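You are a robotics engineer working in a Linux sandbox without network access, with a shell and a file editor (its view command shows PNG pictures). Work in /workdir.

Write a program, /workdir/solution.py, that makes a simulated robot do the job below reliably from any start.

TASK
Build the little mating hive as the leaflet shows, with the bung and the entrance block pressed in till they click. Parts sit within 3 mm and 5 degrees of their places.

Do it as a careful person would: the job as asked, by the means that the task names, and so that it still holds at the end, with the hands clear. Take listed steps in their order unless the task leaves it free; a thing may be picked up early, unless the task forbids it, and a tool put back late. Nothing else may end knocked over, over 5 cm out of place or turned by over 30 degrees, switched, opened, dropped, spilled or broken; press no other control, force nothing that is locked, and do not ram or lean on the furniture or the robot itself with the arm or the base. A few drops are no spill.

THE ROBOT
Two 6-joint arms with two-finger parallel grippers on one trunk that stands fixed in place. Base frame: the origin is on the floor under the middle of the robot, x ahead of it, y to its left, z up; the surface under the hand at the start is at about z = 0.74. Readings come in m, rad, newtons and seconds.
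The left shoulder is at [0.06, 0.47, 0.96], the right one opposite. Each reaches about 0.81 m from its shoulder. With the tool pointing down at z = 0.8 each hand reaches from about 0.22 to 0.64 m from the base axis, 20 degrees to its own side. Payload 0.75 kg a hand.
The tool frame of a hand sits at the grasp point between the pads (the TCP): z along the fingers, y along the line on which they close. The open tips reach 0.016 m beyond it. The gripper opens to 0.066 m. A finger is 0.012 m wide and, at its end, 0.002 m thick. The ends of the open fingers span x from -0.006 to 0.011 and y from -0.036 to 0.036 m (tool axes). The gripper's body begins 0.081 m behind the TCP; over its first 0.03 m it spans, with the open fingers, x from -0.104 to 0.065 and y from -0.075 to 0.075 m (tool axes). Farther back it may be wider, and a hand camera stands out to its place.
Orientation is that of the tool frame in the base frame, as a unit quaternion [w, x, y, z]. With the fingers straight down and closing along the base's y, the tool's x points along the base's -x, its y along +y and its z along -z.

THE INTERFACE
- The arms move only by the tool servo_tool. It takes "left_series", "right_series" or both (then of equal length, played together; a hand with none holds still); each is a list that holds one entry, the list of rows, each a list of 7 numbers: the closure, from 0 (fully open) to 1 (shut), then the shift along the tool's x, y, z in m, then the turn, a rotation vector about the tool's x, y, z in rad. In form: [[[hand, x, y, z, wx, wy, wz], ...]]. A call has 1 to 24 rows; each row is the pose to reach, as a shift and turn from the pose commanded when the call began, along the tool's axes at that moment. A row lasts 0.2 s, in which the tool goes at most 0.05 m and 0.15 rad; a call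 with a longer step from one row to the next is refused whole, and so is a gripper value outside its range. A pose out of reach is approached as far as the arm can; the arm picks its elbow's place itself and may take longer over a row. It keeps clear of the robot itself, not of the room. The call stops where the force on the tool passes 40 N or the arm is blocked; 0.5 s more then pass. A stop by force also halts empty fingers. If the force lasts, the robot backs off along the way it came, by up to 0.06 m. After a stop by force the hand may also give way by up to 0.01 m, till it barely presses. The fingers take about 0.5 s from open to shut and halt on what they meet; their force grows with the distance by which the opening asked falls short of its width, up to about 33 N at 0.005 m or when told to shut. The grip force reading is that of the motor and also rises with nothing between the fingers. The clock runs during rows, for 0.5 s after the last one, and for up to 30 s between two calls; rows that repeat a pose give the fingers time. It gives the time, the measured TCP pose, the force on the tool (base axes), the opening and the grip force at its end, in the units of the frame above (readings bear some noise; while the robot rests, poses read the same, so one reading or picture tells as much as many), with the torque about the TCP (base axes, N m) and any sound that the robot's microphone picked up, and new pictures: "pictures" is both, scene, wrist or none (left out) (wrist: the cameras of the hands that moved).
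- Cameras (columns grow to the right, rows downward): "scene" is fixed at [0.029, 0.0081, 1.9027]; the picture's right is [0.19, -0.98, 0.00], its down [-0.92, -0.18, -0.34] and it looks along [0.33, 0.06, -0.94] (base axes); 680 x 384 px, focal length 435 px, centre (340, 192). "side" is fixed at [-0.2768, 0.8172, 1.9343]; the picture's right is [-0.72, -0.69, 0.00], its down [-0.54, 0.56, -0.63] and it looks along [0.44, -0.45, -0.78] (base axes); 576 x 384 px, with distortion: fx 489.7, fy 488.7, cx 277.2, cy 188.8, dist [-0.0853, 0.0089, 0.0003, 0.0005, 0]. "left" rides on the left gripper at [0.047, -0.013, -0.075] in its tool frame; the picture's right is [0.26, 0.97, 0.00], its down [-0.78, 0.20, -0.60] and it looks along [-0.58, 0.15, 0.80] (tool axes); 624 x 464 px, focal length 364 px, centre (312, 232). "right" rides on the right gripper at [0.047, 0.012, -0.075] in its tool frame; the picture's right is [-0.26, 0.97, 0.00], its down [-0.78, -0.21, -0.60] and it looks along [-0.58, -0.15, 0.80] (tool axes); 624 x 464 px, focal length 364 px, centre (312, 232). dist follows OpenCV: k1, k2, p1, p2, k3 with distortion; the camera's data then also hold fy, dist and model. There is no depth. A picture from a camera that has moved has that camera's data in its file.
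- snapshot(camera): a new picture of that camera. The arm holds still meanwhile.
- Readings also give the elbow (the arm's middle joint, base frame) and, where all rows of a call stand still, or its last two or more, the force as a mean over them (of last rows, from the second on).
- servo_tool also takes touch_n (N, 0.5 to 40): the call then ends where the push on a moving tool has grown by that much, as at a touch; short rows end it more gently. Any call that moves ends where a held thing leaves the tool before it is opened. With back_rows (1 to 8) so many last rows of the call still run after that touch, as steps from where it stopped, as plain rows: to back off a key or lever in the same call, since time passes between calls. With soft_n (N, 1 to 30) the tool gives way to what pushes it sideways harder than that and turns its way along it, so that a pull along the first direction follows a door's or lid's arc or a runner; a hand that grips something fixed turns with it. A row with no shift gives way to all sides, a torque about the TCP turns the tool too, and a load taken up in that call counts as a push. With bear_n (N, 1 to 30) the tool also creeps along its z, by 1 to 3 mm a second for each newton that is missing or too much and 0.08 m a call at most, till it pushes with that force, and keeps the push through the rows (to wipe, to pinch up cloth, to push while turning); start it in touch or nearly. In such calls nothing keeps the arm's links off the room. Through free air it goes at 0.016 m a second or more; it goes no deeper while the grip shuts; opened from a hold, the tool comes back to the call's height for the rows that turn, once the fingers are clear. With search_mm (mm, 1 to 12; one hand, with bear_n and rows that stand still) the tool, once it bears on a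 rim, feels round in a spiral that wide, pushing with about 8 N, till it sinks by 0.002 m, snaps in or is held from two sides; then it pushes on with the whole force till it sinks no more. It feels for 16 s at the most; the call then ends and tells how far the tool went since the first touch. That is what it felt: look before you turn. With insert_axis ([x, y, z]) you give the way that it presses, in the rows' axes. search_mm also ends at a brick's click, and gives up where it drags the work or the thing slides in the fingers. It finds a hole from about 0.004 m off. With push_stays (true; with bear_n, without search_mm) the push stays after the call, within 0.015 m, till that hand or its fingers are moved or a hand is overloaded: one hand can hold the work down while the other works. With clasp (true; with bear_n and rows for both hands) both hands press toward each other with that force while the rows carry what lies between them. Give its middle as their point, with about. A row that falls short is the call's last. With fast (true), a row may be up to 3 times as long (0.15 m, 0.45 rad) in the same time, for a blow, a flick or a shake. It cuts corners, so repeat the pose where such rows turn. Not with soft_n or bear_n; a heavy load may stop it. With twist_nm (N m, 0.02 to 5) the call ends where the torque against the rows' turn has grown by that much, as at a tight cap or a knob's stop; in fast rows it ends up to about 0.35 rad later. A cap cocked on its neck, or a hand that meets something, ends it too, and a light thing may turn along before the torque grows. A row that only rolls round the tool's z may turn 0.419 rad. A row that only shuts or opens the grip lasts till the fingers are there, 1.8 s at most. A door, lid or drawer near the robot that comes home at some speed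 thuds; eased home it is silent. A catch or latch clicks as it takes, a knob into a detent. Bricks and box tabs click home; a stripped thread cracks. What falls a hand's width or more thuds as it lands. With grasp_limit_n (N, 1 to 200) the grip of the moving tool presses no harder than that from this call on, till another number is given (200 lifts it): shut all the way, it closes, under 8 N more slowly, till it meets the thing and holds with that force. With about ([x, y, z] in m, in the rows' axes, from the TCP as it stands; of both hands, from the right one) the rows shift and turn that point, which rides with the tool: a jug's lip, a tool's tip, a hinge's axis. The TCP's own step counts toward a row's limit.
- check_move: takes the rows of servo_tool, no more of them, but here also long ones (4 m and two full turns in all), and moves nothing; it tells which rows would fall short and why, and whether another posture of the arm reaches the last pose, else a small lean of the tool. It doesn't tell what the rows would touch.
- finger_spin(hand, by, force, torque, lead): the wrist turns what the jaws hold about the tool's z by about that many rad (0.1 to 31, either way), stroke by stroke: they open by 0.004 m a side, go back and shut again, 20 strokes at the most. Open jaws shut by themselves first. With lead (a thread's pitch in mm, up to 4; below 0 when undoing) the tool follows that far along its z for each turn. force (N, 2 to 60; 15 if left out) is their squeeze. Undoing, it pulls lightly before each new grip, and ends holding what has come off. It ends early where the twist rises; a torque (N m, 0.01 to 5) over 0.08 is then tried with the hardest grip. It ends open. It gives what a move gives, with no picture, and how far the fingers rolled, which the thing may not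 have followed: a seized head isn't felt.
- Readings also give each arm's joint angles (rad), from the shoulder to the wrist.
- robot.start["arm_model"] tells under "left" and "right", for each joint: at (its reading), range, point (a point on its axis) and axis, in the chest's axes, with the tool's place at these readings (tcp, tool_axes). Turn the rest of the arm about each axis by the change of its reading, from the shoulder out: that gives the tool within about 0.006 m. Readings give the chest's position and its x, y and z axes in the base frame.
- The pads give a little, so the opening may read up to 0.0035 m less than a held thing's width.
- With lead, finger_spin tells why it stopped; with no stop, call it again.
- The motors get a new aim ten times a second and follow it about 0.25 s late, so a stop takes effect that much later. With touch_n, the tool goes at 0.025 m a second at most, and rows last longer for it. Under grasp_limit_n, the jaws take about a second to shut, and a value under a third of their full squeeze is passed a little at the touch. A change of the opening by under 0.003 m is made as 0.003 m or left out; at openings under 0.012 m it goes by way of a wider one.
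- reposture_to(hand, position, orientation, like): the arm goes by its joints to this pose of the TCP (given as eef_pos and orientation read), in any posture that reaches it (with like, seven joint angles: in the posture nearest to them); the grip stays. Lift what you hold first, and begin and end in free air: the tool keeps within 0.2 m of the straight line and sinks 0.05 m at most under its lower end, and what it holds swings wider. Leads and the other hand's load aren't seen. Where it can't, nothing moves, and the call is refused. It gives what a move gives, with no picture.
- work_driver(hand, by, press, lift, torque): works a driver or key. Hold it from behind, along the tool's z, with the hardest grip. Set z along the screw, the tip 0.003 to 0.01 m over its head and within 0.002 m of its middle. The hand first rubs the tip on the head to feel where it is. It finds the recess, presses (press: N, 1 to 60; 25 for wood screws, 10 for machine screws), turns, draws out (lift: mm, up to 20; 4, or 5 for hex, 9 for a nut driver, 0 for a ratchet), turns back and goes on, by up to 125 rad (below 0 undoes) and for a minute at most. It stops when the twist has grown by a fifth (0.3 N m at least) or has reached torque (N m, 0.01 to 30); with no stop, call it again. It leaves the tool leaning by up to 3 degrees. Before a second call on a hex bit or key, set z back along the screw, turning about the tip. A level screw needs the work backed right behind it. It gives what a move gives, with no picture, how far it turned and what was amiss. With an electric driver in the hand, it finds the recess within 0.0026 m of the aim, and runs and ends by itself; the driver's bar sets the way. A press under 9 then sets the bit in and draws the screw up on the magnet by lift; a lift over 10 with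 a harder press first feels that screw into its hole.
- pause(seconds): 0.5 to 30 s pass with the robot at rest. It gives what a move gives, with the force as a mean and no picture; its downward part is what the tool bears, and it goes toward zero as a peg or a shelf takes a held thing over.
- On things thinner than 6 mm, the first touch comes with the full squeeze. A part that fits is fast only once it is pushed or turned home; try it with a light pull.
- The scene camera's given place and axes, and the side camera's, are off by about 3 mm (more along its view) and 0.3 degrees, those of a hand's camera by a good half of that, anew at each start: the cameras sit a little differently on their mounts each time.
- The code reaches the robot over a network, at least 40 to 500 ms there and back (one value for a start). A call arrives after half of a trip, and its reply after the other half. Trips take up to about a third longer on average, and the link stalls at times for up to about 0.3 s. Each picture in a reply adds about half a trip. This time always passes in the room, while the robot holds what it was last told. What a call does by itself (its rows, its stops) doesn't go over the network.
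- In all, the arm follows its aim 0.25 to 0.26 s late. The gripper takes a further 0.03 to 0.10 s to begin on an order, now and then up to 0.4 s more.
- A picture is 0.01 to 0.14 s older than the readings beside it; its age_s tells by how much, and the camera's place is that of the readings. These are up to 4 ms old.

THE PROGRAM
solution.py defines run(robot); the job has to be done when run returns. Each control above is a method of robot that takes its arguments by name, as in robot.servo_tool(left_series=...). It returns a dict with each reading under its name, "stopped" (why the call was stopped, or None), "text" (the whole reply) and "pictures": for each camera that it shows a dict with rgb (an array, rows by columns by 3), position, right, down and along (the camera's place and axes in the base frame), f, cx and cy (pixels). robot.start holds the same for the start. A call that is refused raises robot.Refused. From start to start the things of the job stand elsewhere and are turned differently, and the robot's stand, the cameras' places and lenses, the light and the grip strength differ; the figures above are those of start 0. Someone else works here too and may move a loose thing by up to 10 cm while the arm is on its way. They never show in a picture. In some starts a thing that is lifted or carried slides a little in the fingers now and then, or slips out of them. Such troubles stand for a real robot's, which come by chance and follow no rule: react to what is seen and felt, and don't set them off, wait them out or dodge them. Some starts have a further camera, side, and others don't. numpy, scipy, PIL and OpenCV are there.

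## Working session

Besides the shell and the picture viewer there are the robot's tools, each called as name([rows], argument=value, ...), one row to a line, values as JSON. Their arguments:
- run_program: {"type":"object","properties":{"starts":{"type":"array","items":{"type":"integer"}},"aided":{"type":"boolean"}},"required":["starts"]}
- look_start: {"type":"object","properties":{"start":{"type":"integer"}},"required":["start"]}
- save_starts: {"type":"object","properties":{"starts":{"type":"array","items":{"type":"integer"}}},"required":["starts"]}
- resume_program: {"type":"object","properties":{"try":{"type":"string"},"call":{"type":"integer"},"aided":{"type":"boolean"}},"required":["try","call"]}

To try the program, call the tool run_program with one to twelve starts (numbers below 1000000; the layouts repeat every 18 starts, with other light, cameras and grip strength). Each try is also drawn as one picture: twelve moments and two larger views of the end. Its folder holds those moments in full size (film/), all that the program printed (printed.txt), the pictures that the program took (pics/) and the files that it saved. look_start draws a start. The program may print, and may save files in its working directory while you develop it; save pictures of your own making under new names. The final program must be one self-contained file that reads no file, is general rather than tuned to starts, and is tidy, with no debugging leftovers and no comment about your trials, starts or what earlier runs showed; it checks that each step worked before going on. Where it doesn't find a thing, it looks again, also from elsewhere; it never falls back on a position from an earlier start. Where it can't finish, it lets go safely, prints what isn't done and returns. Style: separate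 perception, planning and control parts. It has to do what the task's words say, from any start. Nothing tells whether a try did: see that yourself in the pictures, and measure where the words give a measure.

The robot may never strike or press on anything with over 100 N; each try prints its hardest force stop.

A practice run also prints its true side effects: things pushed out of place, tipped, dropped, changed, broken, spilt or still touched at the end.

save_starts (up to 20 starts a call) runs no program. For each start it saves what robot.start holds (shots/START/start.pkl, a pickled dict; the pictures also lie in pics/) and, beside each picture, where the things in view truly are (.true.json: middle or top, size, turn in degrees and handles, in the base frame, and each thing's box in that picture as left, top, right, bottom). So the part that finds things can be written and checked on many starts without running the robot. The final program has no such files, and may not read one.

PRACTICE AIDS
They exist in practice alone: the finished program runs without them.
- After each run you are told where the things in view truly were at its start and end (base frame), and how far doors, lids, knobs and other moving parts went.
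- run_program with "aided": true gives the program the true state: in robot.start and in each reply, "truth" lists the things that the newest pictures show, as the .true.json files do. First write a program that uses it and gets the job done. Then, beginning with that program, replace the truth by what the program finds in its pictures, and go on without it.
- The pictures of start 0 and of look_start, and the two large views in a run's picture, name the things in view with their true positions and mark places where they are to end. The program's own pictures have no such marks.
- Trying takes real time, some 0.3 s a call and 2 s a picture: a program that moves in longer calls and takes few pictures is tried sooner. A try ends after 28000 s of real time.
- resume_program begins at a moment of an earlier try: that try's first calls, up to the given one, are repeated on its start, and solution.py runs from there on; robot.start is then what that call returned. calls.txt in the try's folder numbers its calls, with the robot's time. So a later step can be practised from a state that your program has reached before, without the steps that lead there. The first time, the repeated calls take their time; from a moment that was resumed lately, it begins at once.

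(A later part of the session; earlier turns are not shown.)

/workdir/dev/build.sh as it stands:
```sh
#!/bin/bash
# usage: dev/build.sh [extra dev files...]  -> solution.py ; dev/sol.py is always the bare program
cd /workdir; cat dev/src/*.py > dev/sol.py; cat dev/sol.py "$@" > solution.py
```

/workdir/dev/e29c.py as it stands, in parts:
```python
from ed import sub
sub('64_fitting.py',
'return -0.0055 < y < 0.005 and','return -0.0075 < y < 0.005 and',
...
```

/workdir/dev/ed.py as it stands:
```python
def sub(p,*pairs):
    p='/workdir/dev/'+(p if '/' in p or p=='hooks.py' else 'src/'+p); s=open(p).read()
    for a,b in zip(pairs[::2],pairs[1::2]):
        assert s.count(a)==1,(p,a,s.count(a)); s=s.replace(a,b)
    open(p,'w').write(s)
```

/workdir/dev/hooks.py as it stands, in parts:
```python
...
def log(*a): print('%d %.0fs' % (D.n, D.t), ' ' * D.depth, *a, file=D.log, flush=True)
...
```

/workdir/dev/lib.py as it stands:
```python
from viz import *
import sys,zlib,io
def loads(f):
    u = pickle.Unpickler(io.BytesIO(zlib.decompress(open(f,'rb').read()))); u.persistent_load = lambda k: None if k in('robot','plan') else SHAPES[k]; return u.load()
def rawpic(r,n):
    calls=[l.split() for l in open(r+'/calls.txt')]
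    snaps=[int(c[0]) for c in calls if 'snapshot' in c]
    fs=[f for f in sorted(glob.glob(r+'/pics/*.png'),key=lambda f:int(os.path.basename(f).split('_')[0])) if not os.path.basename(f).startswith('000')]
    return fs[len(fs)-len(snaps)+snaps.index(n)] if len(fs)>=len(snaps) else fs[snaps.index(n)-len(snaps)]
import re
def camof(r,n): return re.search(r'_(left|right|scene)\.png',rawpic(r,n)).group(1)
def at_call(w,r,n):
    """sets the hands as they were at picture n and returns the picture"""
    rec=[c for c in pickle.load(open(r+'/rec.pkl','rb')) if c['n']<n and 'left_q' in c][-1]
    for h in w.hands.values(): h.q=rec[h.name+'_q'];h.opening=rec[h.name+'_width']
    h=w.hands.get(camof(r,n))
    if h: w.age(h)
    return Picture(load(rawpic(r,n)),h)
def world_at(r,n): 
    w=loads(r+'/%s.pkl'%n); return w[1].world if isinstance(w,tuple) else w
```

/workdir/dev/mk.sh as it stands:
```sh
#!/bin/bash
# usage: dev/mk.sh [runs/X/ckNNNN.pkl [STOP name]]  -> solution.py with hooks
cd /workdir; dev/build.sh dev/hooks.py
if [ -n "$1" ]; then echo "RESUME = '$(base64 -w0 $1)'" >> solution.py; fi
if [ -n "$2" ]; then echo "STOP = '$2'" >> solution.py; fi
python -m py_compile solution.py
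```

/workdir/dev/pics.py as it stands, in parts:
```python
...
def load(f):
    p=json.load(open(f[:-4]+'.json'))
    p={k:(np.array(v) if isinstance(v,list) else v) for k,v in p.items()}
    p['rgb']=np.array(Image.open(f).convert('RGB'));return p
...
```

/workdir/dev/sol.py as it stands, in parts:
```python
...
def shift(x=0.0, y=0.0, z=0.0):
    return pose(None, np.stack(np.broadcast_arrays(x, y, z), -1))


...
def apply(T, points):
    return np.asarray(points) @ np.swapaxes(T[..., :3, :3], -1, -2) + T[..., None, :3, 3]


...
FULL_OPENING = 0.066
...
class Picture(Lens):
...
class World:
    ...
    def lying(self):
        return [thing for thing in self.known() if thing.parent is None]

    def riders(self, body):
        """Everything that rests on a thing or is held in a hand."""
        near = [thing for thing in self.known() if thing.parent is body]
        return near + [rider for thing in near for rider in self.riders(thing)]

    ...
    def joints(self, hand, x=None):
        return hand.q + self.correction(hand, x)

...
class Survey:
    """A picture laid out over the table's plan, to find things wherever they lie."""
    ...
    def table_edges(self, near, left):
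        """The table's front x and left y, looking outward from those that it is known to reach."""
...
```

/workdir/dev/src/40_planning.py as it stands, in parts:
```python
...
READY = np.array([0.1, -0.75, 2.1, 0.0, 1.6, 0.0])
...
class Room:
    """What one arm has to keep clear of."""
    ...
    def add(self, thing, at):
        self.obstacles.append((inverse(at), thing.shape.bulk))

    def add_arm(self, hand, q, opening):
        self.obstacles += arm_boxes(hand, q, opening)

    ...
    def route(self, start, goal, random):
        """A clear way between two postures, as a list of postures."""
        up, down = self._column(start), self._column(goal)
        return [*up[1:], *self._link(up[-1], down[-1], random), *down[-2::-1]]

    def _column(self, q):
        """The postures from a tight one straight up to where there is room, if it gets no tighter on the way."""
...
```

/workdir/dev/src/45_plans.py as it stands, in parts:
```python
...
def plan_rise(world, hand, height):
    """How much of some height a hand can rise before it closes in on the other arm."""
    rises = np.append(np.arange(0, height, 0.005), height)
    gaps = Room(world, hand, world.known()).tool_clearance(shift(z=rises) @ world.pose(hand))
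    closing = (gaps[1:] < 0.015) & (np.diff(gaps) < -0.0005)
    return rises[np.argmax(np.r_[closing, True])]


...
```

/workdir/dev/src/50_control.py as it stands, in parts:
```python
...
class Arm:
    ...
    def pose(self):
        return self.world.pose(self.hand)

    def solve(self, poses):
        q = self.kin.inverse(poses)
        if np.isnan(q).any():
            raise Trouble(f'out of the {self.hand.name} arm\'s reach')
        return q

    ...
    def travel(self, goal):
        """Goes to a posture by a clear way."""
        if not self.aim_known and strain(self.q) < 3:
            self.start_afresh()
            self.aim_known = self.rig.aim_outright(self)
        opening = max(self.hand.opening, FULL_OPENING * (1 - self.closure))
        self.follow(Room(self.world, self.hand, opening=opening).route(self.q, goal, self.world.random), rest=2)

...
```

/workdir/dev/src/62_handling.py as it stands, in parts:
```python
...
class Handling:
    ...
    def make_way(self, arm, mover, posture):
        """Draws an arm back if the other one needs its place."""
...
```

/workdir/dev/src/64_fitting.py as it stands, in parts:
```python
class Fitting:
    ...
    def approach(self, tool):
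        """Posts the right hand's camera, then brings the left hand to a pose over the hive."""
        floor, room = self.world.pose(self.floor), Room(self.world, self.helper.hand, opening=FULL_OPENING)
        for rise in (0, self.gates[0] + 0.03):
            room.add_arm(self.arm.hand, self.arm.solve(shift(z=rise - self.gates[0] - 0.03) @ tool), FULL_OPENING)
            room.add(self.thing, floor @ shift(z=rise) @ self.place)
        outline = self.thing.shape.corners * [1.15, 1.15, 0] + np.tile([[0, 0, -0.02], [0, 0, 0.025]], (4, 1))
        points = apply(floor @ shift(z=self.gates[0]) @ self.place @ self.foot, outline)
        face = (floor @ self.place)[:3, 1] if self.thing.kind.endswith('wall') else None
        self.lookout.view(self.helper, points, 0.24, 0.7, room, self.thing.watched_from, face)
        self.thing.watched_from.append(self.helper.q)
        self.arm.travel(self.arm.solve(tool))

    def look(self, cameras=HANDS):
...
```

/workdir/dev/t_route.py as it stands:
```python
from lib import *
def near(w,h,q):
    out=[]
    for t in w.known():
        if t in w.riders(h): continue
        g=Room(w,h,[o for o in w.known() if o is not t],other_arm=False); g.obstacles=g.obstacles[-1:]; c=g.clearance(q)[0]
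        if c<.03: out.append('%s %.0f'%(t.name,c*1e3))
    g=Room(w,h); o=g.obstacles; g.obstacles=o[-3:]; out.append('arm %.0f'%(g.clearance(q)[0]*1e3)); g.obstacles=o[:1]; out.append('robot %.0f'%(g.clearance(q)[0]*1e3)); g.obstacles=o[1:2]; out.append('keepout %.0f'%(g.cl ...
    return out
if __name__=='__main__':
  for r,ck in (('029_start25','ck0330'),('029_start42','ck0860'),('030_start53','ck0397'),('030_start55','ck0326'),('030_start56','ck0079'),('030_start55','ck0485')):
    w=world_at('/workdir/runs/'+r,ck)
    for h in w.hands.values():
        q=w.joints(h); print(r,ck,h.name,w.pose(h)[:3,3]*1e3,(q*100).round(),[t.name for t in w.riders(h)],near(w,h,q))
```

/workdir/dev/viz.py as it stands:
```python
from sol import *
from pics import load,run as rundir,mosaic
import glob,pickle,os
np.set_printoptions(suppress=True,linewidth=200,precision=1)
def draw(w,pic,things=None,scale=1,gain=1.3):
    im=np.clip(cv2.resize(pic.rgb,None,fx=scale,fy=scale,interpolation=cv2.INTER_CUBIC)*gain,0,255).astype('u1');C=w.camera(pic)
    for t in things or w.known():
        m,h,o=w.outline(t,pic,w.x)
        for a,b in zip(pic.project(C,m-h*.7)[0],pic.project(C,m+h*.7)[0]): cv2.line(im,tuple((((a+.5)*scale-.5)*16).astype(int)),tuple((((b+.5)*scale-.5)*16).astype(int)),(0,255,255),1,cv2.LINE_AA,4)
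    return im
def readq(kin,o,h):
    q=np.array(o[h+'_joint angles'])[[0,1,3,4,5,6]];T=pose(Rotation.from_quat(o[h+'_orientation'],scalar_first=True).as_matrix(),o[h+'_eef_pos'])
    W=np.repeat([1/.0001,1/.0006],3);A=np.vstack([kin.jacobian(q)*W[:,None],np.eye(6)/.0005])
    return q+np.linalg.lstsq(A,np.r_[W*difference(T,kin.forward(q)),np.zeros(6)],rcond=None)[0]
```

```bash
cd /workdir/dev; cat > t_route2.py <<'E'
from t_route import *
import time
for r,ck in (('029_start25','ck0330'),('029_start42','ck0860'),('030_start53','ck0397'),('030_start55','ck0326'),('030_start56','ck0079'),('030_start55','ck0485')):
    w=world_at('/workdir/runs/'+r,ck)
    for h in w.hands.values():
        q=w.joints(h); t=time.time(); room=Room(w,h)
        try: way=room.route(q,READY,w.random); res='%d nodes col %d'%(len(way),len(room._column(q)))
        except Trouble as e: res=str(e)
        print(r,ck,h.name,[t.name for t in w.riders(h)],near(w,h,q),res,'rise %.3f'%plan_rise(w,h,.1),'%.1fs'%(time.time()-t))
E
python t_route2.py; grep -n "TROUBLE" ../runs/030_start5[356]/log.txt ../runs/029_start{25,42}/log.txt | cut -c1-150
```

```text
029_start25 ck0330 left ['feeder'] ['floor 30', 'rack 30', 'holder 30', 'back wall 30', 'left wall 30', 'right wall 30', 'front wall 30', 'block 30', 'excluder 30', 'frame 1 30', 'frame 2 30', 'frame 3 30', 'frame 4 30', 'crown 30', 'bung 30', 'roof 30', 'arm 2', 'robot 30', 'keepout 30'] no clear way for the arm rise 0.000 0.6s
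029_start25 ck0330 right [] ['arm 5', 'robot 50', 'keepout 50'] 4 nodes col 4 rise 0.100 0.1s
029_start42 ck0860 left ['bung'] ['arm 30', 'robot 30', 'keepout 30'] 2 nodes col 1 rise 0.040 0.6s
029_start42 ck0860 right [] ['arm 28', 'robot 50', 'keepout 50'] 1 nodes col 1 rise 0.100 0.0s
030_start53 ck0397 left ['feeder'] ['floor 27', 'rack 27', 'holder 27', 'back wall 27', 'left wall 27', 'right wall 27', 'front wall 27', 'block 27', 'excluder 27', 'frame 1 27', 'frame 2 27', 'frame 3 27', 'frame 4 22', 'crown 27', 'bung 27', 'roof 27', 'arm 25', 'robot 27', 'keepout 27'] no clear way for the arm rise 0.010 0.5s
030_start53 ck0397 right [] ['arm 23', 'robot 50', 'keepout 50'] 2 nodes col 1 rise 0.100 0.1s
030_start55 ck0326 left ['feeder'] ['arm 5', 'robot 24', 'keepout 30'] no clear way for the arm rise 0.000 0.6s
030_start55 ck0326 right [] ['arm -0', 'robot 50', 'keepout 50'] 1 nodes col 1 rise 0.025 0.1s
030_start56 ck0079 left ['bung'] ['floor 5', 'rack 29', 'holder 29', 'back wall 29', 'left wall 29', 'right wall 19', 'front wall 29', 'block 29', 'feeder 29', 'excluder 29', 'frame 1 29', 'frame 2 29', 'frame 3 29', 'frame 4 29', 'crown 29', 'roof 29', 'arm 29', 'robot 29', 'keepout 29'] 10 nodes col 10 rise 0.100 0.1s
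030_start56 ck0079 right [] ['arm 50', 'robot 50', 'keepout 50'] 1 nodes col 1 rise 0.100 0.1s
030_start55 ck0485 left [] ['arm 50', 'robot 50', 'keepout 50'] 1 nodes col 1 rise 0.100 0.1s
030_start55 ck0485 right [] ['holder 3', 'frame 1 1', 'frame 2 15', 'arm 50', 'robot 13', 'keepout 50'] 5 nodes col 5 rise 0.100 0.1s
../runs/030_start53/log.txt:265:397 730s   TROUBLE in build no clear way for the arm
../runs/030_start53/log.txt:367:557 982s    TROUBLE in pass_on the frame 1 has moved
../runs/030_start53/log.txt:375:568 1010s    TROUBLE in pass_on the frame 1 has moved
../runs/030_start53/log.txt:493:767 1331s    TROUBLE in pass_on the frame 3 has moved
../runs/030_start53/log.txt:625:1000 1717s   TROUBLE in build the bung is not in its place
../runs/030_start55/log.txt:218:326 584s   TROUBLE in build no clear way for the arm
../runs/030_start55/log.txt:320:485 813s    TROUBLE in pick stopped in row 1 (right hand): the force on the tool passed its limit at 52 N (the reading
../runs/030_start55/log.txt:333:503 849s    TROUBLE in pick stopped in row 1 (right hand): the force on the tool passed its limit at 46 N (the reading
../runs/030_start56/log.txt:61:79 176s     TROUBLE in set_down no clear way for the arm
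../runs/029_start25/log.txt:307:330 533s   TROUBLE in build no clear way for the arm
../runs/029_start25/log.txt:577:763 1096s    TROUBLE in pick the bung is not under the hand
../runs/029_start42/log.txt:545:860 1473s   TROUBLE in build no clear way for the arm
```

```bash
cd /workdir/dev; python - <<'E'
from ed import sub
sub('64_fitting.py',
'''        """Posts the right hand's camera, then brings the left hand to a pose over the hive."""
        floor, room = self.world.pose(self.floor), Room(self.world, self.helper.hand, opening=FULL_OPENING)
        for rise in (0, self.gates[0] + 0.03):
            room.add_arm(self.arm.hand, self.arm.solve(shift(z=rise - self.gates[0] - 0.03) @ tool), FULL_OPENING)
            room.add(self.thing, floor @ shift(z=rise) @ self.place)
''','''        """Brings the left hand to a pose over the hive, and posts the right hand's camera clear of its way down."""
        self.handling.make_way(self.helper, self.arm, self.arm.solve(tool))
        self.arm.travel(self.arm.solve(tool))
        floor, room = self.world.pose(self.floor), Room(self.world, self.helper.hand, opening=FULL_OPENING)
        room.add_arm(self.arm.hand, self.arm.solve(shift(z=-self.gates[0] - 0.03) @ tool), FULL_OPENING)
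        room.add(self.thing, floor @ self.place)
''',
'''        self.thing.watched_from.append(self.helper.q)
        self.arm.travel(self.arm.solve(tool))
''','''        self.thing.watched_from.append(self.helper.q)
''')
E
cd ..; grep -n "slipped\|find_fallen" runs/*/log.txt | cut -c1-130 | awk -F: '{if(c[$1]++<2) print}'; ls runs | tr '\n' ' ' | tail -c 900
```

```text
runs/024_start23/log.txt:147:201 375s   find_fallen front wall
runs/024_start23/log.txt:254:266 530s   find_fallen front wall
runs/025_start25/log.txt:80:105 195s   find_fallen back wall
runs/025_start25/log.txt:151:160 331s   find_fallen back wall
runs/025_start3/log.txt:95:129 308s   find_fallen back wall
runs/025_start3/log.txt:156:179 447s   find_fallen back wall
runs/025_start31/log.txt:140:221 412s   find_fallen back wall
runs/025_start31/log.txt:202:272 534s   find_fallen back wall
runs/026_start12/log.txt:40:37 96s   find_fallen feeder
runs/026_start12/log.txt:145:107 278s   find_fallen feeder
runs/026_start17/log.txt:109:162 304s   find_fallen left wall
runs/027_start41/log.txt:82:114 217s   find_fallen back wall
runs/027_start41/log.txt:143:164 346s   find_fallen back wall
runs/028_start20/log.txt:144:206 399s   find_fallen left wall
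runs/029_start38/log.txt:97:138 295s   find_fallen back wall
runs/029_start38/log.txt:515:798 1262s   find_fallen crown
runs/030_start47/log.txt:110:177 405s    TROUBLE in pick the back wall has slipped from the fingers
runs/030_start47/log.txt:115:183 420s   find_fallen back wall
tart1 013_start12 013_start2 013_start6 014_start6 015_start6 016_start1 017_start1 018_start1 019_start1 020_start1 021_start1 022_start1 023_start0 023_start4 024_start23 024_start25 024_start26 024_start27 024_start31 024_start33 025_start12 025_start2 025_start25 025_start26 025_start3 025_start31 025_start33 025_start6 026_start10 026_start11 026_start12 026_start14 026_start16 026_start17 026_start25 026_start3 026_start31 027_start19 027_start21 027_start24 027_start30 027_start34 027_start35 027_start41 027_start49 028_start18 028_start19 028_start20 028_start21 028_start25 028_start28 028_start29 028_start41 029_start25 029_start29 029_start32 029_start36 029_start37 029_start38 029_start39 029_start41 029_start42 029_start44 030_start45 030_start46 030_start47 030_start48 030_start50 030_start51 030_start52 030_start53 030_start54 030_start55 030_start56 030_start57 031_start0 
```

```bash
cd /workdir; dev/mk.sh
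```

```text
(no output)
```

run_program(starts=[58,59,60])

```text
start 58: the program ran to its end; ended at 1534 s after 989 calls; force stops 0; side effects: none; picture: runs/032_start58/film.png
truly, at the start (base frame, m): hive floor middle [0.612, 0.131, 0.81], turned -96.0 degrees; blue back wall middle [0.706, 0.491, 0.798], turned -80.0 degrees; white end wall middle [0.588, 0.539, 0.798], turned -80.0 degrees; white end wall middle [0.611, 0.405, 0.798], turned -80.0 degrees; yellow front wall middle [0.659, 0.483, 0.798], turned -80.0 degrees; green feeder middle [0.386, 0.105, 0.788], turned 132.0 degrees; white queen excluder middle [0.419, -0.275, 0.801], turned -88.0 degrees; small comb frame middle [0.412, -0.087, 0.805], turned -88.0 degrees; small comb frame middle [0.414, -0.134, 0.805], turned -88.0 degrees; small comb frame middle [0.415, -0.181, 0.805], turned -88.0 degrees; small comb frame middle [0.417, -0.228, 0.805], turned -88.0 degrees; crown board middle [0.436, 0.517, 0.751], turned -82.0 degrees; red hive roof middle [0.631, -0.172, 0.763], turned -180.0 degrees; red entrance block middle [0.417, 0.219, 0.748], turned -101.0 degrees; feed hole bung middle [0.629, 0.305, 0.751], turned 168.0 degrees; comb holder middle [0.415, -0.181, 0.788], turned -88.0 degrees
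truly, at the end (base frame, m): hive floor middle [0.454, 0.198, 0.81], turned -164.0 degrees; blue back wall middle [0.474, 0.131, 0.806], turned -164.0 degrees; white end wall middle [0.56, 0.213, 0.806], turned -74.0 degrees; white end wall middle [0.356, 0.154, 0.806], turned 106.0 degrees; yellow front wall middle [0.443, 0.238, 0.806], turned -164.0 degrees; green feeder middle [0.384, 0.162, 0.804], turned -164.0 degrees; white queen excluder middle [0.414, 0.171, 0.805], turned 17.0 degrees; small comb frame middle [0.439, 0.178, 0.809], turned 16.0 degrees; small comb frame middle [0.47, 0.187, 0.809], turned 16.0 degrees; small comb frame middle [0.502, 0.197, 0.809], turned 16.0 degrees; small comb frame middle [0.533, 0.207, 0.809], turned 16.0 degrees; crown board middle [0.458, 0.184, 0.867], turned -164.0 degrees; red hive roof middle [0.459, 0.183, 0.885], turned 16.0 degrees; red entrance block middle [0.439, 0.249, 0.764], turned -164.0 degrees; feed hole bung middle [0.383, 0.162, 0.867], turned -10.0 degrees
the feeder is not in its place.
The hive is built.

start 59: the program ran to its end; ended at 544 s after 204 calls; force stops 0; side effects: none; picture: runs/032_start59/film.png
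truly, at the start (base frame, m): hive floor middle [0.56, 0.027, 0.81], turned -105.0 degrees; blue back wall middle [0.691, 0.353, 0.798], turned -95.0 degrees; white end wall middle [0.59, 0.431, 0.798], turned -95.0 degrees; white end wall middle [0.577, 0.296, 0.798], turned -95.0 degrees; yellow front wall middle [0.644, 0.358, 0.798], turned -95.0 degrees; green feeder middle [0.353, -0.067, 0.788], turned -70.0 degrees; white queen excluder middle [0.4, -0.416, 0.801], turned -88.0 degrees; small comb frame middle [0.395, -0.228, 0.805], turned -88.0 degrees; small comb frame middle [0.396, -0.275, 0.805], turned -88.0 degrees; small comb frame middle [0.397, -0.322, 0.805], turned -88.0 degrees; small comb frame middle [0.399, -0.369, 0.805], turned -88.0 degrees; crown board middle [0.414, 0.328, 0.751], turned 74.0 degrees; red hive roof middle [0.648, -0.336, 0.763], turned -4.0 degrees; red entrance block middle [0.368, 0.121, 0.748], turned -66.0 degrees; feed hole bung middle [0.323, 0.006, 0.751], turned 77.0 degrees; comb holder middle [0.397, -0.322, 0.788], turned -88.0 degrees
truly, at the end (base frame, m): hive floor middle [0.393, 0.214, 0.81], turned 180.0 degrees; blue back wall middle [0.65, 0.345, 0.798], turned -95.0 degrees; white end wall middle [0.573, 0.434, 0.798], turned -95.0 degrees; white end wall middle [0.562, 0.299, 0.798], turned -95.0 degrees; yellow front wall middle [0.627, 0.362, 0.798], turned -95.0 degrees; green feeder middle [0.353, -0.067, 0.788], turned -70.0 degrees; white queen excluder middle [0.4, -0.416, 0.801], turned -88.0 degrees; small comb frame middle [0.395, -0.228, 0.805], turned -88.0 degrees; small comb frame middle [0.396, -0.275, 0.805], turned -88.0 degrees; small comb frame middle [0.397, -0.322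, 0.805], turned -88.0 degrees; small comb frame middle [0.399, -0.369, 0.805], turned -88.0 degrees; crown board middle [0.396, 0.402, 0.751], turned -179.0 degrees; red hive roof middle [0.648, -0.336, 0.763], turned -4.0 degrees; red entrance block middle [0.533, 0.526, 0.748], turned -149.0 degrees; feed hole bung middle [0.323, 0.006, 0.751], turned 77.0 degrees; comb holder middle [0.397, -0.322, 0.788], turned -88.0 degrees
the block has moved.
stopped in row 6 (left hand): the held thing left the tool; the commanded pose is now the measured one.
the back wall cannot be reached.
the back wall cannot be reached.
the back wall cannot be reached.
the back wall cannot be reached.
the back wall cannot be reached.
Stopping: it has been tried often enough.
Not done: back wall, left wall, right wall, front wall, block, feeder, excluder, frame 1, frame 2, frame 3, frame 4, crown, bung, roof.

start 60: the program ran to its end; ended at 1943 s after 897 calls; force stops 0; side effects: nuc feeder is still touched; picture: runs/032_start60/film.png
truly, at the start (base frame, m): hive floor middle [0.58, 0.114, 0.81], turned 5.0 degrees; blue back wall middle [0.628, 0.427, 0.798], turned -93.0 degrees; white end wall middle [0.523, 0.5, 0.798], turned -93.0 degrees; white end wall middle [0.517, 0.364, 0.798], turned -93.0 degrees; yellow front wall middle [0.58, 0.429, 0.798], turned -93.0 degrees; green feeder middle [0.354, -0.011, 0.788], turned 65.0 degrees; white queen excluder middle [0.358, -0.34, 0.801], turned -97.0 degrees; small comb frame middle [0.38, -0.154, 0.805], turned -97.0 degrees; small comb frame middle [0.375, -0.2, 0.805], turned -97.0 degrees; small comb frame middle [0.369, -0.247, 0.805], turned -97.0 degrees; small comb frame middle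 [0.364, -0.294, 0.805], turned -97.0 degrees; crown board middle [0.365, 0.463, 0.751], turned -102.0 degrees; red hive roof middle [0.601, -0.139, 0.763], turned 2.0 degrees; red entrance block middle [0.379, 0.105, 0.748], turned -102.0 degrees; feed hole bung middle [0.362, 0.178, 0.751], turned 124.0 degrees; comb holder middle [0.369, -0.247, 0.788], turned -97.0 degrees
truly, at the end (base frame, m): hive floor middle [0.361, 0.198, 0.81], turned -177.0 degrees; blue back wall middle [0.364, 0.128, 0.806], turned -177.0 degrees; white end wall middle [0.468, 0.189, 0.806], turned -87.0 degrees; white end wall middle [0.256, 0.176, 0.806], turned -87.0 degrees; yellow front wall middle [0.359, 0.238, 0.806], turned -177.0 degrees; green feeder middle [0.218, -0.004, 0.767], turned -180.0 degrees; white queen excluder middle [0.358, -0.34, 0.801], turned -97.0 degrees; small comb frame middle [0.38, -0.154, 0.805], turned -97.0 degrees; small comb frame middle [0.375, -0.2, 0.805], turned -97.0 degrees; small comb frame middle [0.369, -0.247, 0.805], turned -97.0 degrees; small comb frame middle [0.364, -0.294, 0.805], turned -97.0 degrees; crown board middle [0.365, 0.463, 0.751], turned -102.0 degrees; red hive roof middle [0.601, -0.139, 0.763], turned 2.0 degrees; red entrance block middle [0.359, 0.25, 0.764], turned -177.0 degrees; feed hole bung middle [0.419, 0.643, 0.751], turned -94.0 degrees
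the block has moved.
the feeder cannot be found.
the feeder cannot be found.
the feeder cannot be found.
the feeder cannot be found.
the feeder cannot be found.
the feeder cannot be found.
the feeder cannot be found.
the feeder cannot be found.
Stopping: it has been tried often enough.
Not done: feeder, excluder, frame 1, frame 2, frame 3, frame 4, crown, bung, roof.
```

```bash
cd /workdir; cat dev/sm.sh; grep -n "CHECKPOINT feeder" runs/032_start60/log.txt | head -2; awk '/CHECKPOINT feeder/{f=1} f{print; n++} n>45{exit}' runs/032_start60/log.txt | cut -c1-220
```

```text
#!/bin/bash
# usage: sm.sh RUN [START] : short summary of logs
for d in /workdir/runs/$(printf %03d $1)_start${2:-*}; do echo "== $(basename $d) offers $(grep -c ' offer ' $d/log.txt) FAILs $(grep -c ' FAIL' $d/log.txt)"; grep -E "TROUBLE|!!|CRASH|END|STATION|Error" $d/log.txt | grep -v "\['heard: snap'\]" | cut -c1-${W:-190} | sed 's/  */ /g' | head -${N:-14}; done
539:598 1144s  CHECKPOINT feeder
604:645 1265s  CHECKPOINT feeder
598 1144s  CHECKPOINT feeder
598 1144s  build feeder
599 1144s   glance rack 0.46 @566 425 86, holder 0.42 ~12/1, feeder 0.55 ~0/0, bung 0.55 ~5/67, roof 0.74 ~0/-0
599 1144s   sight feeder left
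601 1151s    FAIL feeder [601] 0.43 chi 3/6 fe0.43x68 
601 1151s    s-FAIL feeder [601] 0.48 chi 6/6 fe0.48x66 =0
601 1151s    det feeder 0.43 @203 -1 -3
601 1151s    s-FAIL feeder [601] 0.58 chi 5/5 fe0.58x41 =0
603 1157s    FAIL feeder [603] 0.38 chi 4/6 fe0.38x73 
603 1157s    s-FAIL feeder [603] 0.39 chi 2/6 fe0.39x72 =0
603 1157s    det feeder 0.33 @218 41 95
603 1157s    s-FAIL feeder [603] 0.39 chi 5/5 fe0.39x75 =0
605 1162s    FAIL feeder [605] 0.37 chi 5/6 fe0.37x80 
605 1162s    s-FAIL feeder [605] 0.37 chi 3/6 fe0.37x80 =0
605 1162s    det feeder 0.54 @236 -4 -10
605 1162s    s-FAIL feeder [605] 0.37 chi 3/6 fe0.37x69 =0
605 1162s   hunt feeder
609 1177s    det feeder 0.57 ~3/0
609 1177s    sight feeder
612 1185s     FAIL feeder [612] 0.31 chi 2/6 fe0.31x82 
612 1185s     s-FAIL feeder [612] 0.41 chi 9/6 fe0.41x94 =0
612 1185s     det feeder 0.29 @242 23 88
614 1191s     FAIL feeder [614] 0.51 chi 2/6 fe0.51x69 
614 1191s     s-FAIL feeder [614] 0.54 chi 4/6 fe0.54x66 =0
614 1191s     det feeder 0.42 @200 2 -10
614 1191s     s-FAIL feeder [614] 0.49 chi 2/6 fe0.49x40 =0
616 1197s     FAIL feeder [616] 0.43 chi 3/6 fe0.43x74 
616 1197s     s-FAIL feeder [616] 0.47 chi 1/6 fe0.47x74 =0
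616 1197s     det feeder 0.33 @200 14 173
616 1197s     s-FAIL feeder [616] 0.35 chi 3/6 fe0.35x57 =0
616 1197s    det feeder 0.57 @227 11 -180
616 1197s    sight feeder
618 1199s     FAIL feeder [618] 0.47 chi 3/6 fe0.47x72 
618 1199s     s-FAIL feeder [618] 0.46 chi 2/6 fe0.46x75 =0
618 1199s     det feeder 0.33 @203 17 167
618 1199s     s-FAIL feeder [618] 0.34 chi 8/5 fe0.34x46 =0
620 1204s     FAIL feeder [620] 0.52 chi 7/6 fe0.52x67 
620 1204s     s-FAIL feeder [620] 0.55 chi 14/6 fe0.55x41 =0
620 1204s     det feeder 0.43 @200 2 173
620 1204s     s-FAIL feeder [620] 0.57 chi 9/5 fe0.57x39 =0
622 1208s     FAIL feeder [622] 0.42 chi 2/6 fe0.42x82 
622 1208s     s-FAIL feeder [622] 0.41 chi 0/6 fe0.41x80 =0
622 1208s     det feeder 0.36 @203 -13 173
622 1208s     s-FAIL feeder [622] 0.39 chi 4/5 fe0.39x46 =0
627 1222s    det feeder 0.20 @263 -121 -180
627 1222s    det feeder 0.25 @509 230 154
```

View /workdir/runs/032_start60/film.png

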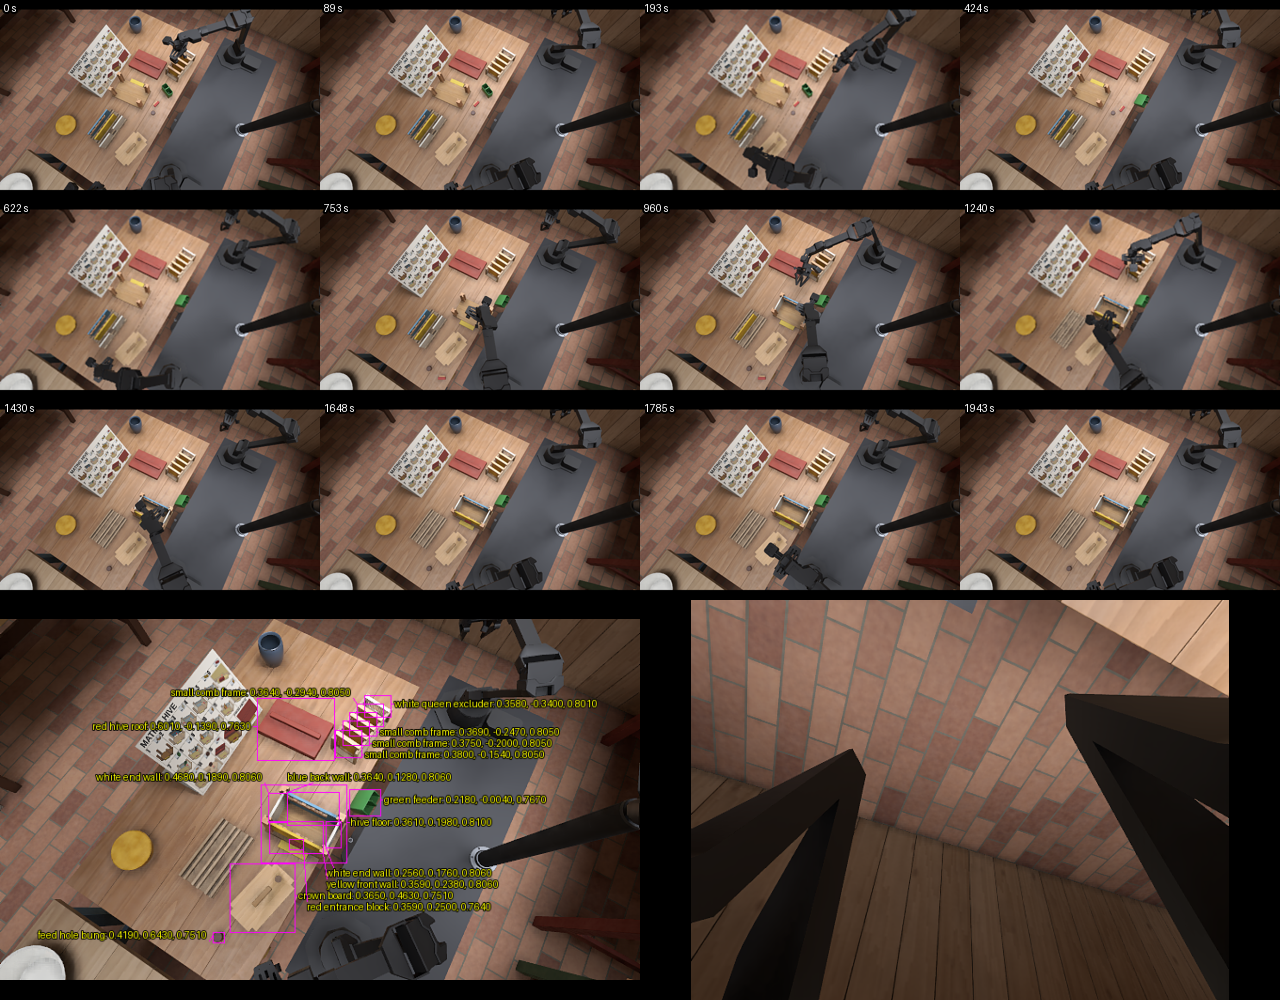

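```bash
cd /workdir; grep -v "FAIL\|s-fit" runs/032_start60/log.txt | sed -n 1,110p | cut -c1-200 | sed 's/  */ /g'
```

```text
6 14s det roof 0.79 @587 -142 -178
6 14s det rack 0.55 @569 425 -95
6 14s det holder 0.45 @359 -247 -96
6 14s det floor 0.57 @572 125 5
6 14s det crown 0.37 @317 -454 83
6 14s det feeder 0.57 @347 -10 -115
6 14s det block 0.58 @374 107 -105
6 14s det bung 0.40 @242 572 -15
6 14s calibrate
6 14s sight floor right
9 31s fit floor [9] 0.91 chi 3/6 fl0.91x383 
9 31s sight floor right
11 37s fit floor [11] 0.91 chi 3/6 fl0.91x374 
11 37s sight floor left
16 51s fit floor [16] 0.96 chi 4/6 fl0.96x424 
16 51s sight floor left
18 55s fit floor [18] 0.93 chi 8/6 fl0.93x355 
18 55s sight holder
21 65s fit holder [21] 0.92 chi 8/24 ho0.92x164 ex0.92x70 fr0.97x44 fr0.94x46 fr0.89x43 fr0.90x38 
21 65s sight crown
23 70s det crown 0.28 @281 -322 -121
25 75s det crown 0.26 @302 -379 165
27 78s det crown 0.24 @398 -388 131
27 78s hunt crown
30 88s det crown 0.38 @374 -460 83
30 88s sight crown
32 92s det crown 0.34 @419 -448 101
34 100s det crown 0.38 @467 -406 -93
36 104s det crown 0.20 @371 -385 152
36 104s det crown 0.38 @374 -460 83
36 104s sight crown
38 108s det crown 0.20 @371 -382 152
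40 113s det crown 0.12 @500 -409 -154
42 117s det crown 0.22 @428 -343 27
44 120s det crown 0.09 @407 -457 -70
44 120s det crown 0.19 @533 -19 -119
46 124s det crown 0.03 @413 -382 -42
46 124s det crown 0.22 @725 -34 -68
49 134s det crown -inf @None
49 134s det crown 0.27 @404 74 124
51 137s det crown -inf @None
51 137s det crown 0.40 @416 473 80
51 137s sight crown
53 141s det crown 0.35 @362 458 -101
53 141s sight bung
55 145s det bung 0.51 @212 677 75
57 150s det bung 0.47 @239 476 135
59 153s det bung 0.25 @203 692 90
59 153s hunt bung
62 163s det bung 0.38 ~0/90
62 163s sight bung
64 168s det bung 0.24 @257 545 60
66 173s det bung 0.34 @347 596 -23
68 176s det bung 0.41 @224 458 75
68 176s det bung 0.39 @212 -202 -90
68 176s sight bung
72 193s det bung 0.53 @209 -139 15
74 197s det bung 0.12 @230 -307 -60
76 200s det bung 0.32 @215 -175 112
81 215s det bung 0.36 @254 455 -150
81 215s sight bung
83 218s det bung 0.06 @203 530 97
85 222s det bung 0.46 @254 593 -83
87 226s det bung 0.57 @203 383 52
87 226s det bung 0.49 @365 179 -142
87 226s sight bung
89 230s fit bung [89] 0.93 chi 2/4 bu0.93x40 
89 230s CHECKPOINT floor
89 230s bring_floor
90 230s glance rack 0.55 ~0/0, holder 0.43 ~10/-2, feeder 0.57 ~0/0, roof 0.75 ~0/0
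90 230s park_part feeder
90 230s sight feeder left
92 236s fit feeder [92] 0.99 chi 3/6 fe0.99x71 
92 236s pick left feeder
94 241s fit feeder [94] 0.91 chi 3/5 fe0.91x81 
100 248s close err [-0.9 -0.7 -0.8 2.3 0. -1. ] lean 16 pad [ 0. 0. 84.] q [ 93 76 118 28 108 195] width 5.0
103 250s fit feeder [103] 0.92 chi 3/6 fe0.92x85 
103 250s held moved [ 0.4 -0.1 -0.1 -22.8 -5.2 -0.7] w 5.0
103 250s set_down left feeder
107 264s fit feeder [107] 0.89 chi 1/6 fe0.89x85 
113 270s glance floor 0.56 ~10/-0, rack 0.55 ~3/0, holder 0.46 ~10/0, block 0.59 ~3/0, crown 0.37 ~11/1, bung 0.47 ~10/120, roof 0.80 ~0/0
113 270s park_part block
113 270s sight block left
115 279s fit block [115] 0.99 chi 8/5 bl0.99x26 
115 279s pick left block
117 285s det block 0.73 @326 119 -98
117 285s TROUBLE in pick the block has moved
117 285s CHECKPOINT recover
117 285s recover
121 296s CHECKPOINT floor
121 296s bring_floor
122 296s glance floor 0.56 ~9/-0, rack 0.55 ~0/0, holder 0.45 ~10/0, block 0.62 ~5/1, feeder 0.49 @233 14 -180, feeder 0.38 @242 5 -173, bung 0.49 ~10/120, roof 0.79 ~0/0
122 296s park_part feeder
122 296s sight feeder left
124 304s det feeder 0.37 @215 41 -75
126 308s det feeder 0.45 @200 2 -180
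128 313s det feeder 0.50 @221 -1 -173
128 313s hunt feeder
132 328s det feeder 0.49 @233 14 -3
132 328s sight feeder
135 337s det feeder 0.36 @209 56 95
137 342s det feeder 0.48 ~8/7
139 347s det feeder 0.49 @236 -7 -3
139 347s det feeder 0.49 @233 14 -3
139 347s sight feeder
141 349s det feeder 0.49 @236 -1 -173
143 354s det feeder 0.18 ~8/7
145 358s det feeder 0.36 @227 65 -3
149 371s det feeder 0.22 @260 -121 -180
149 371s det feeder 0.28 @503 218 154
```

```bash
cd /workdir/dev; python - <<'E'
from lib import *
r='/workdir/runs/032_start60'
w=world_at(r,'ck0089'); print(w.front_edge,w.left_edge)
w=world_at(r,'ck0117'); print(w.pose(w['feeder'])[:3,3])
a=cv2.imread(rawpic(r,6)); b=cv2.imread(rawpic(r,113))
cv2.imwrite('/workdir/view/w.png',np.vstack([cv2.resize(a,None,fx=1.6,fy=1.6,interpolation=cv2.INTER_CUBIC),cv2.resize(b,None,fx=1.6,fy=1.6,interpolation=cv2.INTER_CUBIC)]))
for d in sorted(glob.glob('/workdir/runs/0[23]*_start*')):
    cks=sorted(glob.glob(d+'/ck*.pkl'))
    if len(cks)>3 and d[-12:-9]>='':
        try: w=world_at(d,os.path.basename(cks[0])[:-4]); print(os.path.basename(d),int(d.split('start')[1])%18,'%.3f %.3f'%(w.front_edge,w.left_edge),end=' | ')
        except Exception as e: pass
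E
```

```text
0.22485357180051777 0.7061464281994821
[ 0.3 -0.   0.7]
020_start1 1 0.196 0.817 | 023_start0 0 0.258 0.814 | 023_start4 4 0.316 0.814 | 024_start23 5 0.257 0.652 | 024_start25 7 0.262 0.718 | 024_start26 8 0.254 0.760 | 024_start27 9 0.254 0.666 | 024_start31 13 0.313 0.650 | 024_start33 15 0.210 0.666 | 025_start12 12 0.197 0.615 | 025_start2 2 0.264 0.798 | 025_start25 7 0.262 0.718 | 025_start26 8 0.254 0.760 | 025_start3 3 0.259 0.802 | 025_start31 13 0.313 0.650 | 025_start33 15 0.210 0.666 | 025_start6 6 0.267 0.765 | 026_start10 10 0.214 0.660 | 026_start11 11 0.211 0.761 | 026_start12 12 0.197 0.615 | 026_start14 14 0.213 0.810 | 026_start16 16 0.219 0.665 | 026_start17 17 0.207 0.716 | 026_start25 7 0.262 0.718 | 026_start3 3 0.259 0.802 | 026_start31 13 0.313 0.650 | 027_start19 1 0.187 0.812 | 027_start21 3 0.262 0.805 | 027_start24 6 0.261 0.762 | 027_start30 12 0.179 0.638 | 027_start34 16 0.213 0.653 | 027_start35 17 0.219 0.704 | 027_start41 5 0.269 0.711 | 027_start49 13 0.316 0.665 | 028_start18 0 0.252 0.826 | 028_start19 1 0.187 0.812 | 028_start20 2 0.264 0.813 | 028_start21 3 0.262 0.805 | 028_start25 7 0.262 0.718 | 028_start28 10 0.214 0.658 | 028_start29 11 0.211 0.678 | 028_start41 5 0.269 0.711 | 029_start25 7 0.262 0.718 | 029_start29 11 0.211 0.678 | 029_start32 14 0.220 0.816 | 029_start36 0 0.264 0.811 | 029_start37 1 0.193 0.818 | 029_start38 2 0.258 0.807 | 029_start39 3 0.262 0.817 | 029_start41 5 0.269 0.711 | 029_start42 6 0.270 0.759 | 029_start44 8 0.264 0.766 | 030_start45 9 0.275 0.669 | 030_start46 10 0.214 0.661 | 030_start47 11 0.214 0.690 | 030_start48 12 0.194 0.770 | 030_start50 14 0.207 0.813 | 030_start51 15 0.213 0.670 | 030_start52 16 0.216 0.653 | 030_start53 17 0.209 0.704 | 030_start54 0 0.244 0.819 | 030_start55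 1 0.202 0.636 | 030_start56 2 0.258 0.720 | 030_start57 3 0.265 0.814 | 032_start58 4 0.323 0.790 | 032_start59 5 0.266 0.711 | 032_start60 6 0.225 0.706 | 
```

View /workdir/view/w.png

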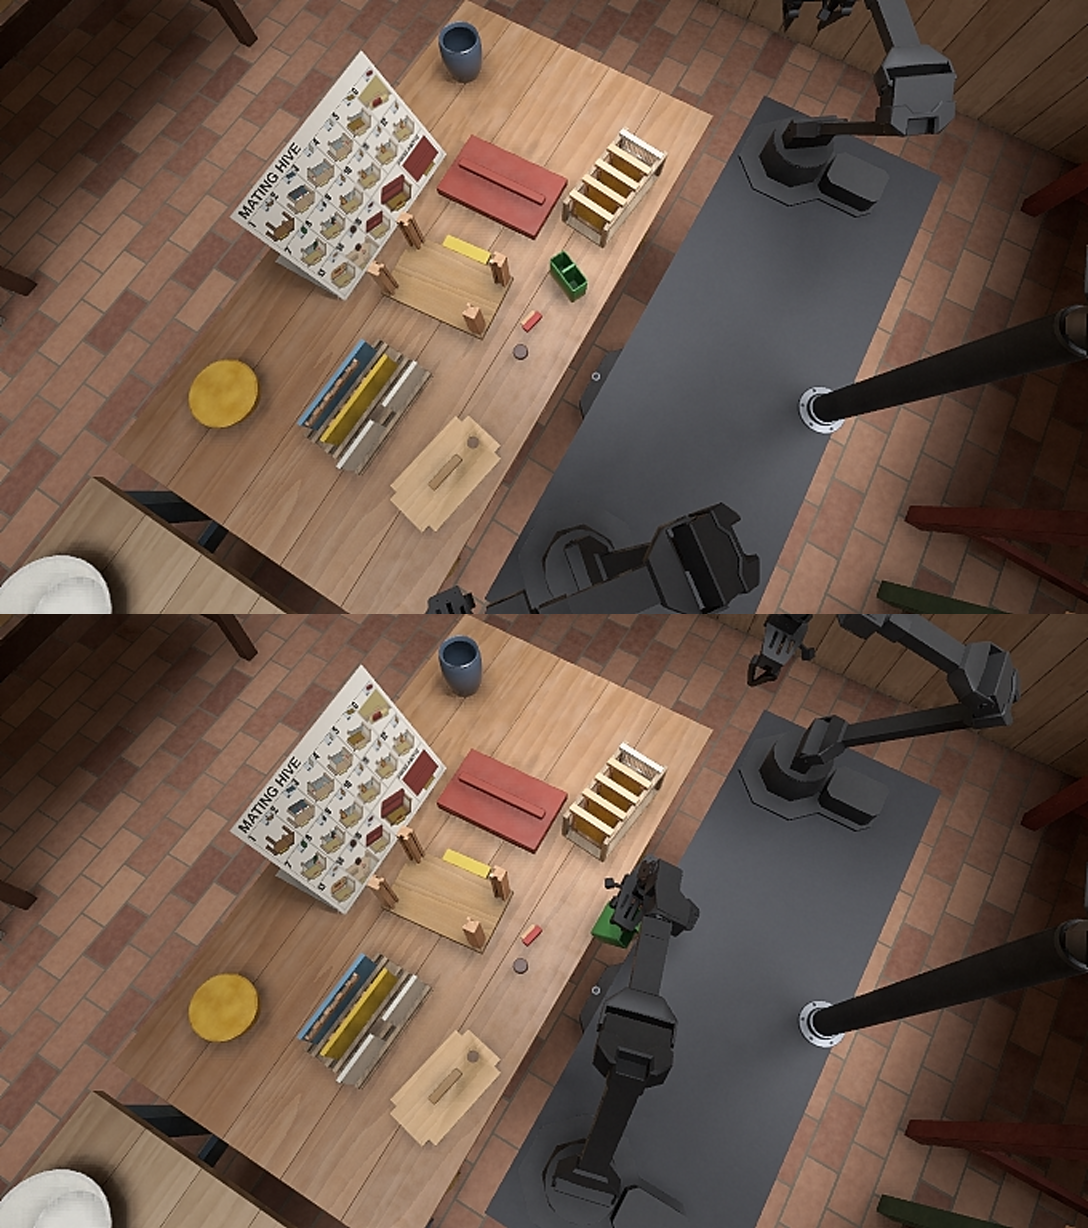

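```bash
cd /workdir/dev; cat > t_edge.py <<'E'
from lib import *
import re
def cases():
    seen=set()
    for d in sorted(glob.glob('/workdir/runs/0[23]*_start*'),reverse=True):
        s=int(d.split('start')[1]); cks=sorted(glob.glob(d+'/ck*.pkl'))
        if s in seen or not cks or not os.path.exists(d+'/log.txt'): continue
        l=open(d+'/log.txt').readline()
        if 'det roof' not in l: continue
        try:
            w=world_at(d,os.path.basename(cks[0])[:-4]); f=rawpic(d,int(l.split()[0])); assert 'scene' in f
        except Exception as e: continue
        seen.add(s); yield s,w,Picture(load(f))
if __name__=='__main__':
  rows=[]
  for s,w,p in cases():
    sv=Survey(p,p.given)
    pts=lambda ts:np.concatenate([apply(w.pose(t),t.shape.skin) for t in ts])
    big=pts([w[n] for n in('roof','rack','holder','floor')]); al=pts(w.lying())
    a=sv.table_edges(big[:,0].min(),big[:,1].max()); b=sv.table_edges(al[:,0].min(),al[:,1].max())
    c=pts([w[n] for n in('roof','rack','floor')]); c=sv.table_edges(c[:,0].min(),c[:,1].max())
    rows.append((s%18,s,big[:,0].min(),al[:,0].min(),c[0],a[0],b[0],big[:,1].max(),al[:,1].max(),a[1],b[1],al[:,1].min()))
  for r in sorted(rows): print(r[:2],*['%.0f'%(v*1e3) for v in r[2:]])
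E
python t_edge.py
```

```text
(0, 0) 276 276 258 258 258 597 625 813 814 -373
(0, 18) 273 271 252 252 253 621 637 825 826 -367
(0, 36) 278 278 264 263 263 600 622 810 811 -376
(0, 54) 280 280 355 265 265 603 627 819 819 -370
(1, 19) 199 199 360 187 187 620 620 812 812 -338
(1, 37) 198 198 198 198 198 605 605 818 818 -337
(1, 55) 199 199 204 199 199 600 600 633 633 -340
(2, 2) 288 288 265 264 264 563 594 797 798 -406
(2, 20) 287 287 265 266 266 569 600 812 813 -397
(2, 38) 286 286 260 259 259 563 594 806 807 -403
(2, 56) 287 287 258 257 257 583 599 721 719 -394
(3, 3) 310 277 260 259 259 595 595 802 802 -268
(3, 21) 309 286 263 261 262 619 619 805 805 -267
(3, 39) 308 280 260 260 262 619 619 817 817 -264
(3, 57) 309 286 266 264 265 619 619 814 814 -266
(4, 4) 362 343 315 317 316 613 631 814 814 -303
(4, 58) 356 347 401 323 323 618 634 795 790 -300
(5, 23) 332 299 255 257 257 487 487 673 652 -441
(5, 41) 337 308 267 268 269 471 471 711 711 -443
(5, 59) 336 305 263 264 266 471 471 711 711 -445
(6, 6) 300 291 267 267 267 544 585 766 765 -369
(6, 24) 298 285 401 262 261 556 579 760 762 -373
(6, 42) 302 291 271 269 270 538 576 760 759 -370
(6, 60) 298 282 427 298 267 553 583 553 754 -369
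(7, 25) 288 274 261 261 262 488 544 716 718 -406
(8, 26) 278 278 251 254 254 586 586 760 760 -418
(8, 44) 287 285 264 263 264 577 577 766 766 -415
(9, 27) 284 284 253 254 254 447 513 666 666 -453
(9, 45) 297 297 412 273 273 459 519 669 669 -463
(10, 10) 272 229 214 215 214 462 471 660 660 -469
(10, 28) 279 235 213 213 214 461 469 656 658 -473
(10, 46) 277 232 298 214 214 465 475 660 661 -464
(11, 11) 229 229 209 211 211 569 569 761 761 -436
(11, 29) 233 233 212 212 212 585 585 678 678 -433
(11, 47) 233 233 213 215 215 591 591 690 690 -427
(12, 12) 206 197 342 197 197 594 594 621 615 -345
(12, 30) 188 179 233 188 179 590 590 647 638 -354
(12, 48) 196 194 212 196 194 599 599 770 770 -354
(13, 31) 331 331 312 313 313 467 467 650 650 -505
(13, 49) 334 334 316 316 316 476 476 665 665 -496
(14, 14) 240 240 212 213 213 600 600 810 810 -325
(14, 32) 246 246 312 219 219 606 606 816 816 -322
(14, 50) 242 242 323 209 209 618 618 813 813 -322
(15, 33) 231 231 212 210 210 477 477 666 666 -474
(15, 51) 239 239 212 212 212 475 475 670 670 -480
(16, 16) 240 240 219 219 219 458 458 665 665 -447
(16, 34) 234 234 212 213 213 455 455 653 653 -447
(16, 52) 234 234 217 216 216 437 437 653 653 -459
(17, 17) 233 231 212 212 207 476 560 713 716 -539
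(17, 35) 242 240 221 221 219 482 551 482 704 -545
(17, 53) 228 228 208 207 207 482 554 701 704 -548
```

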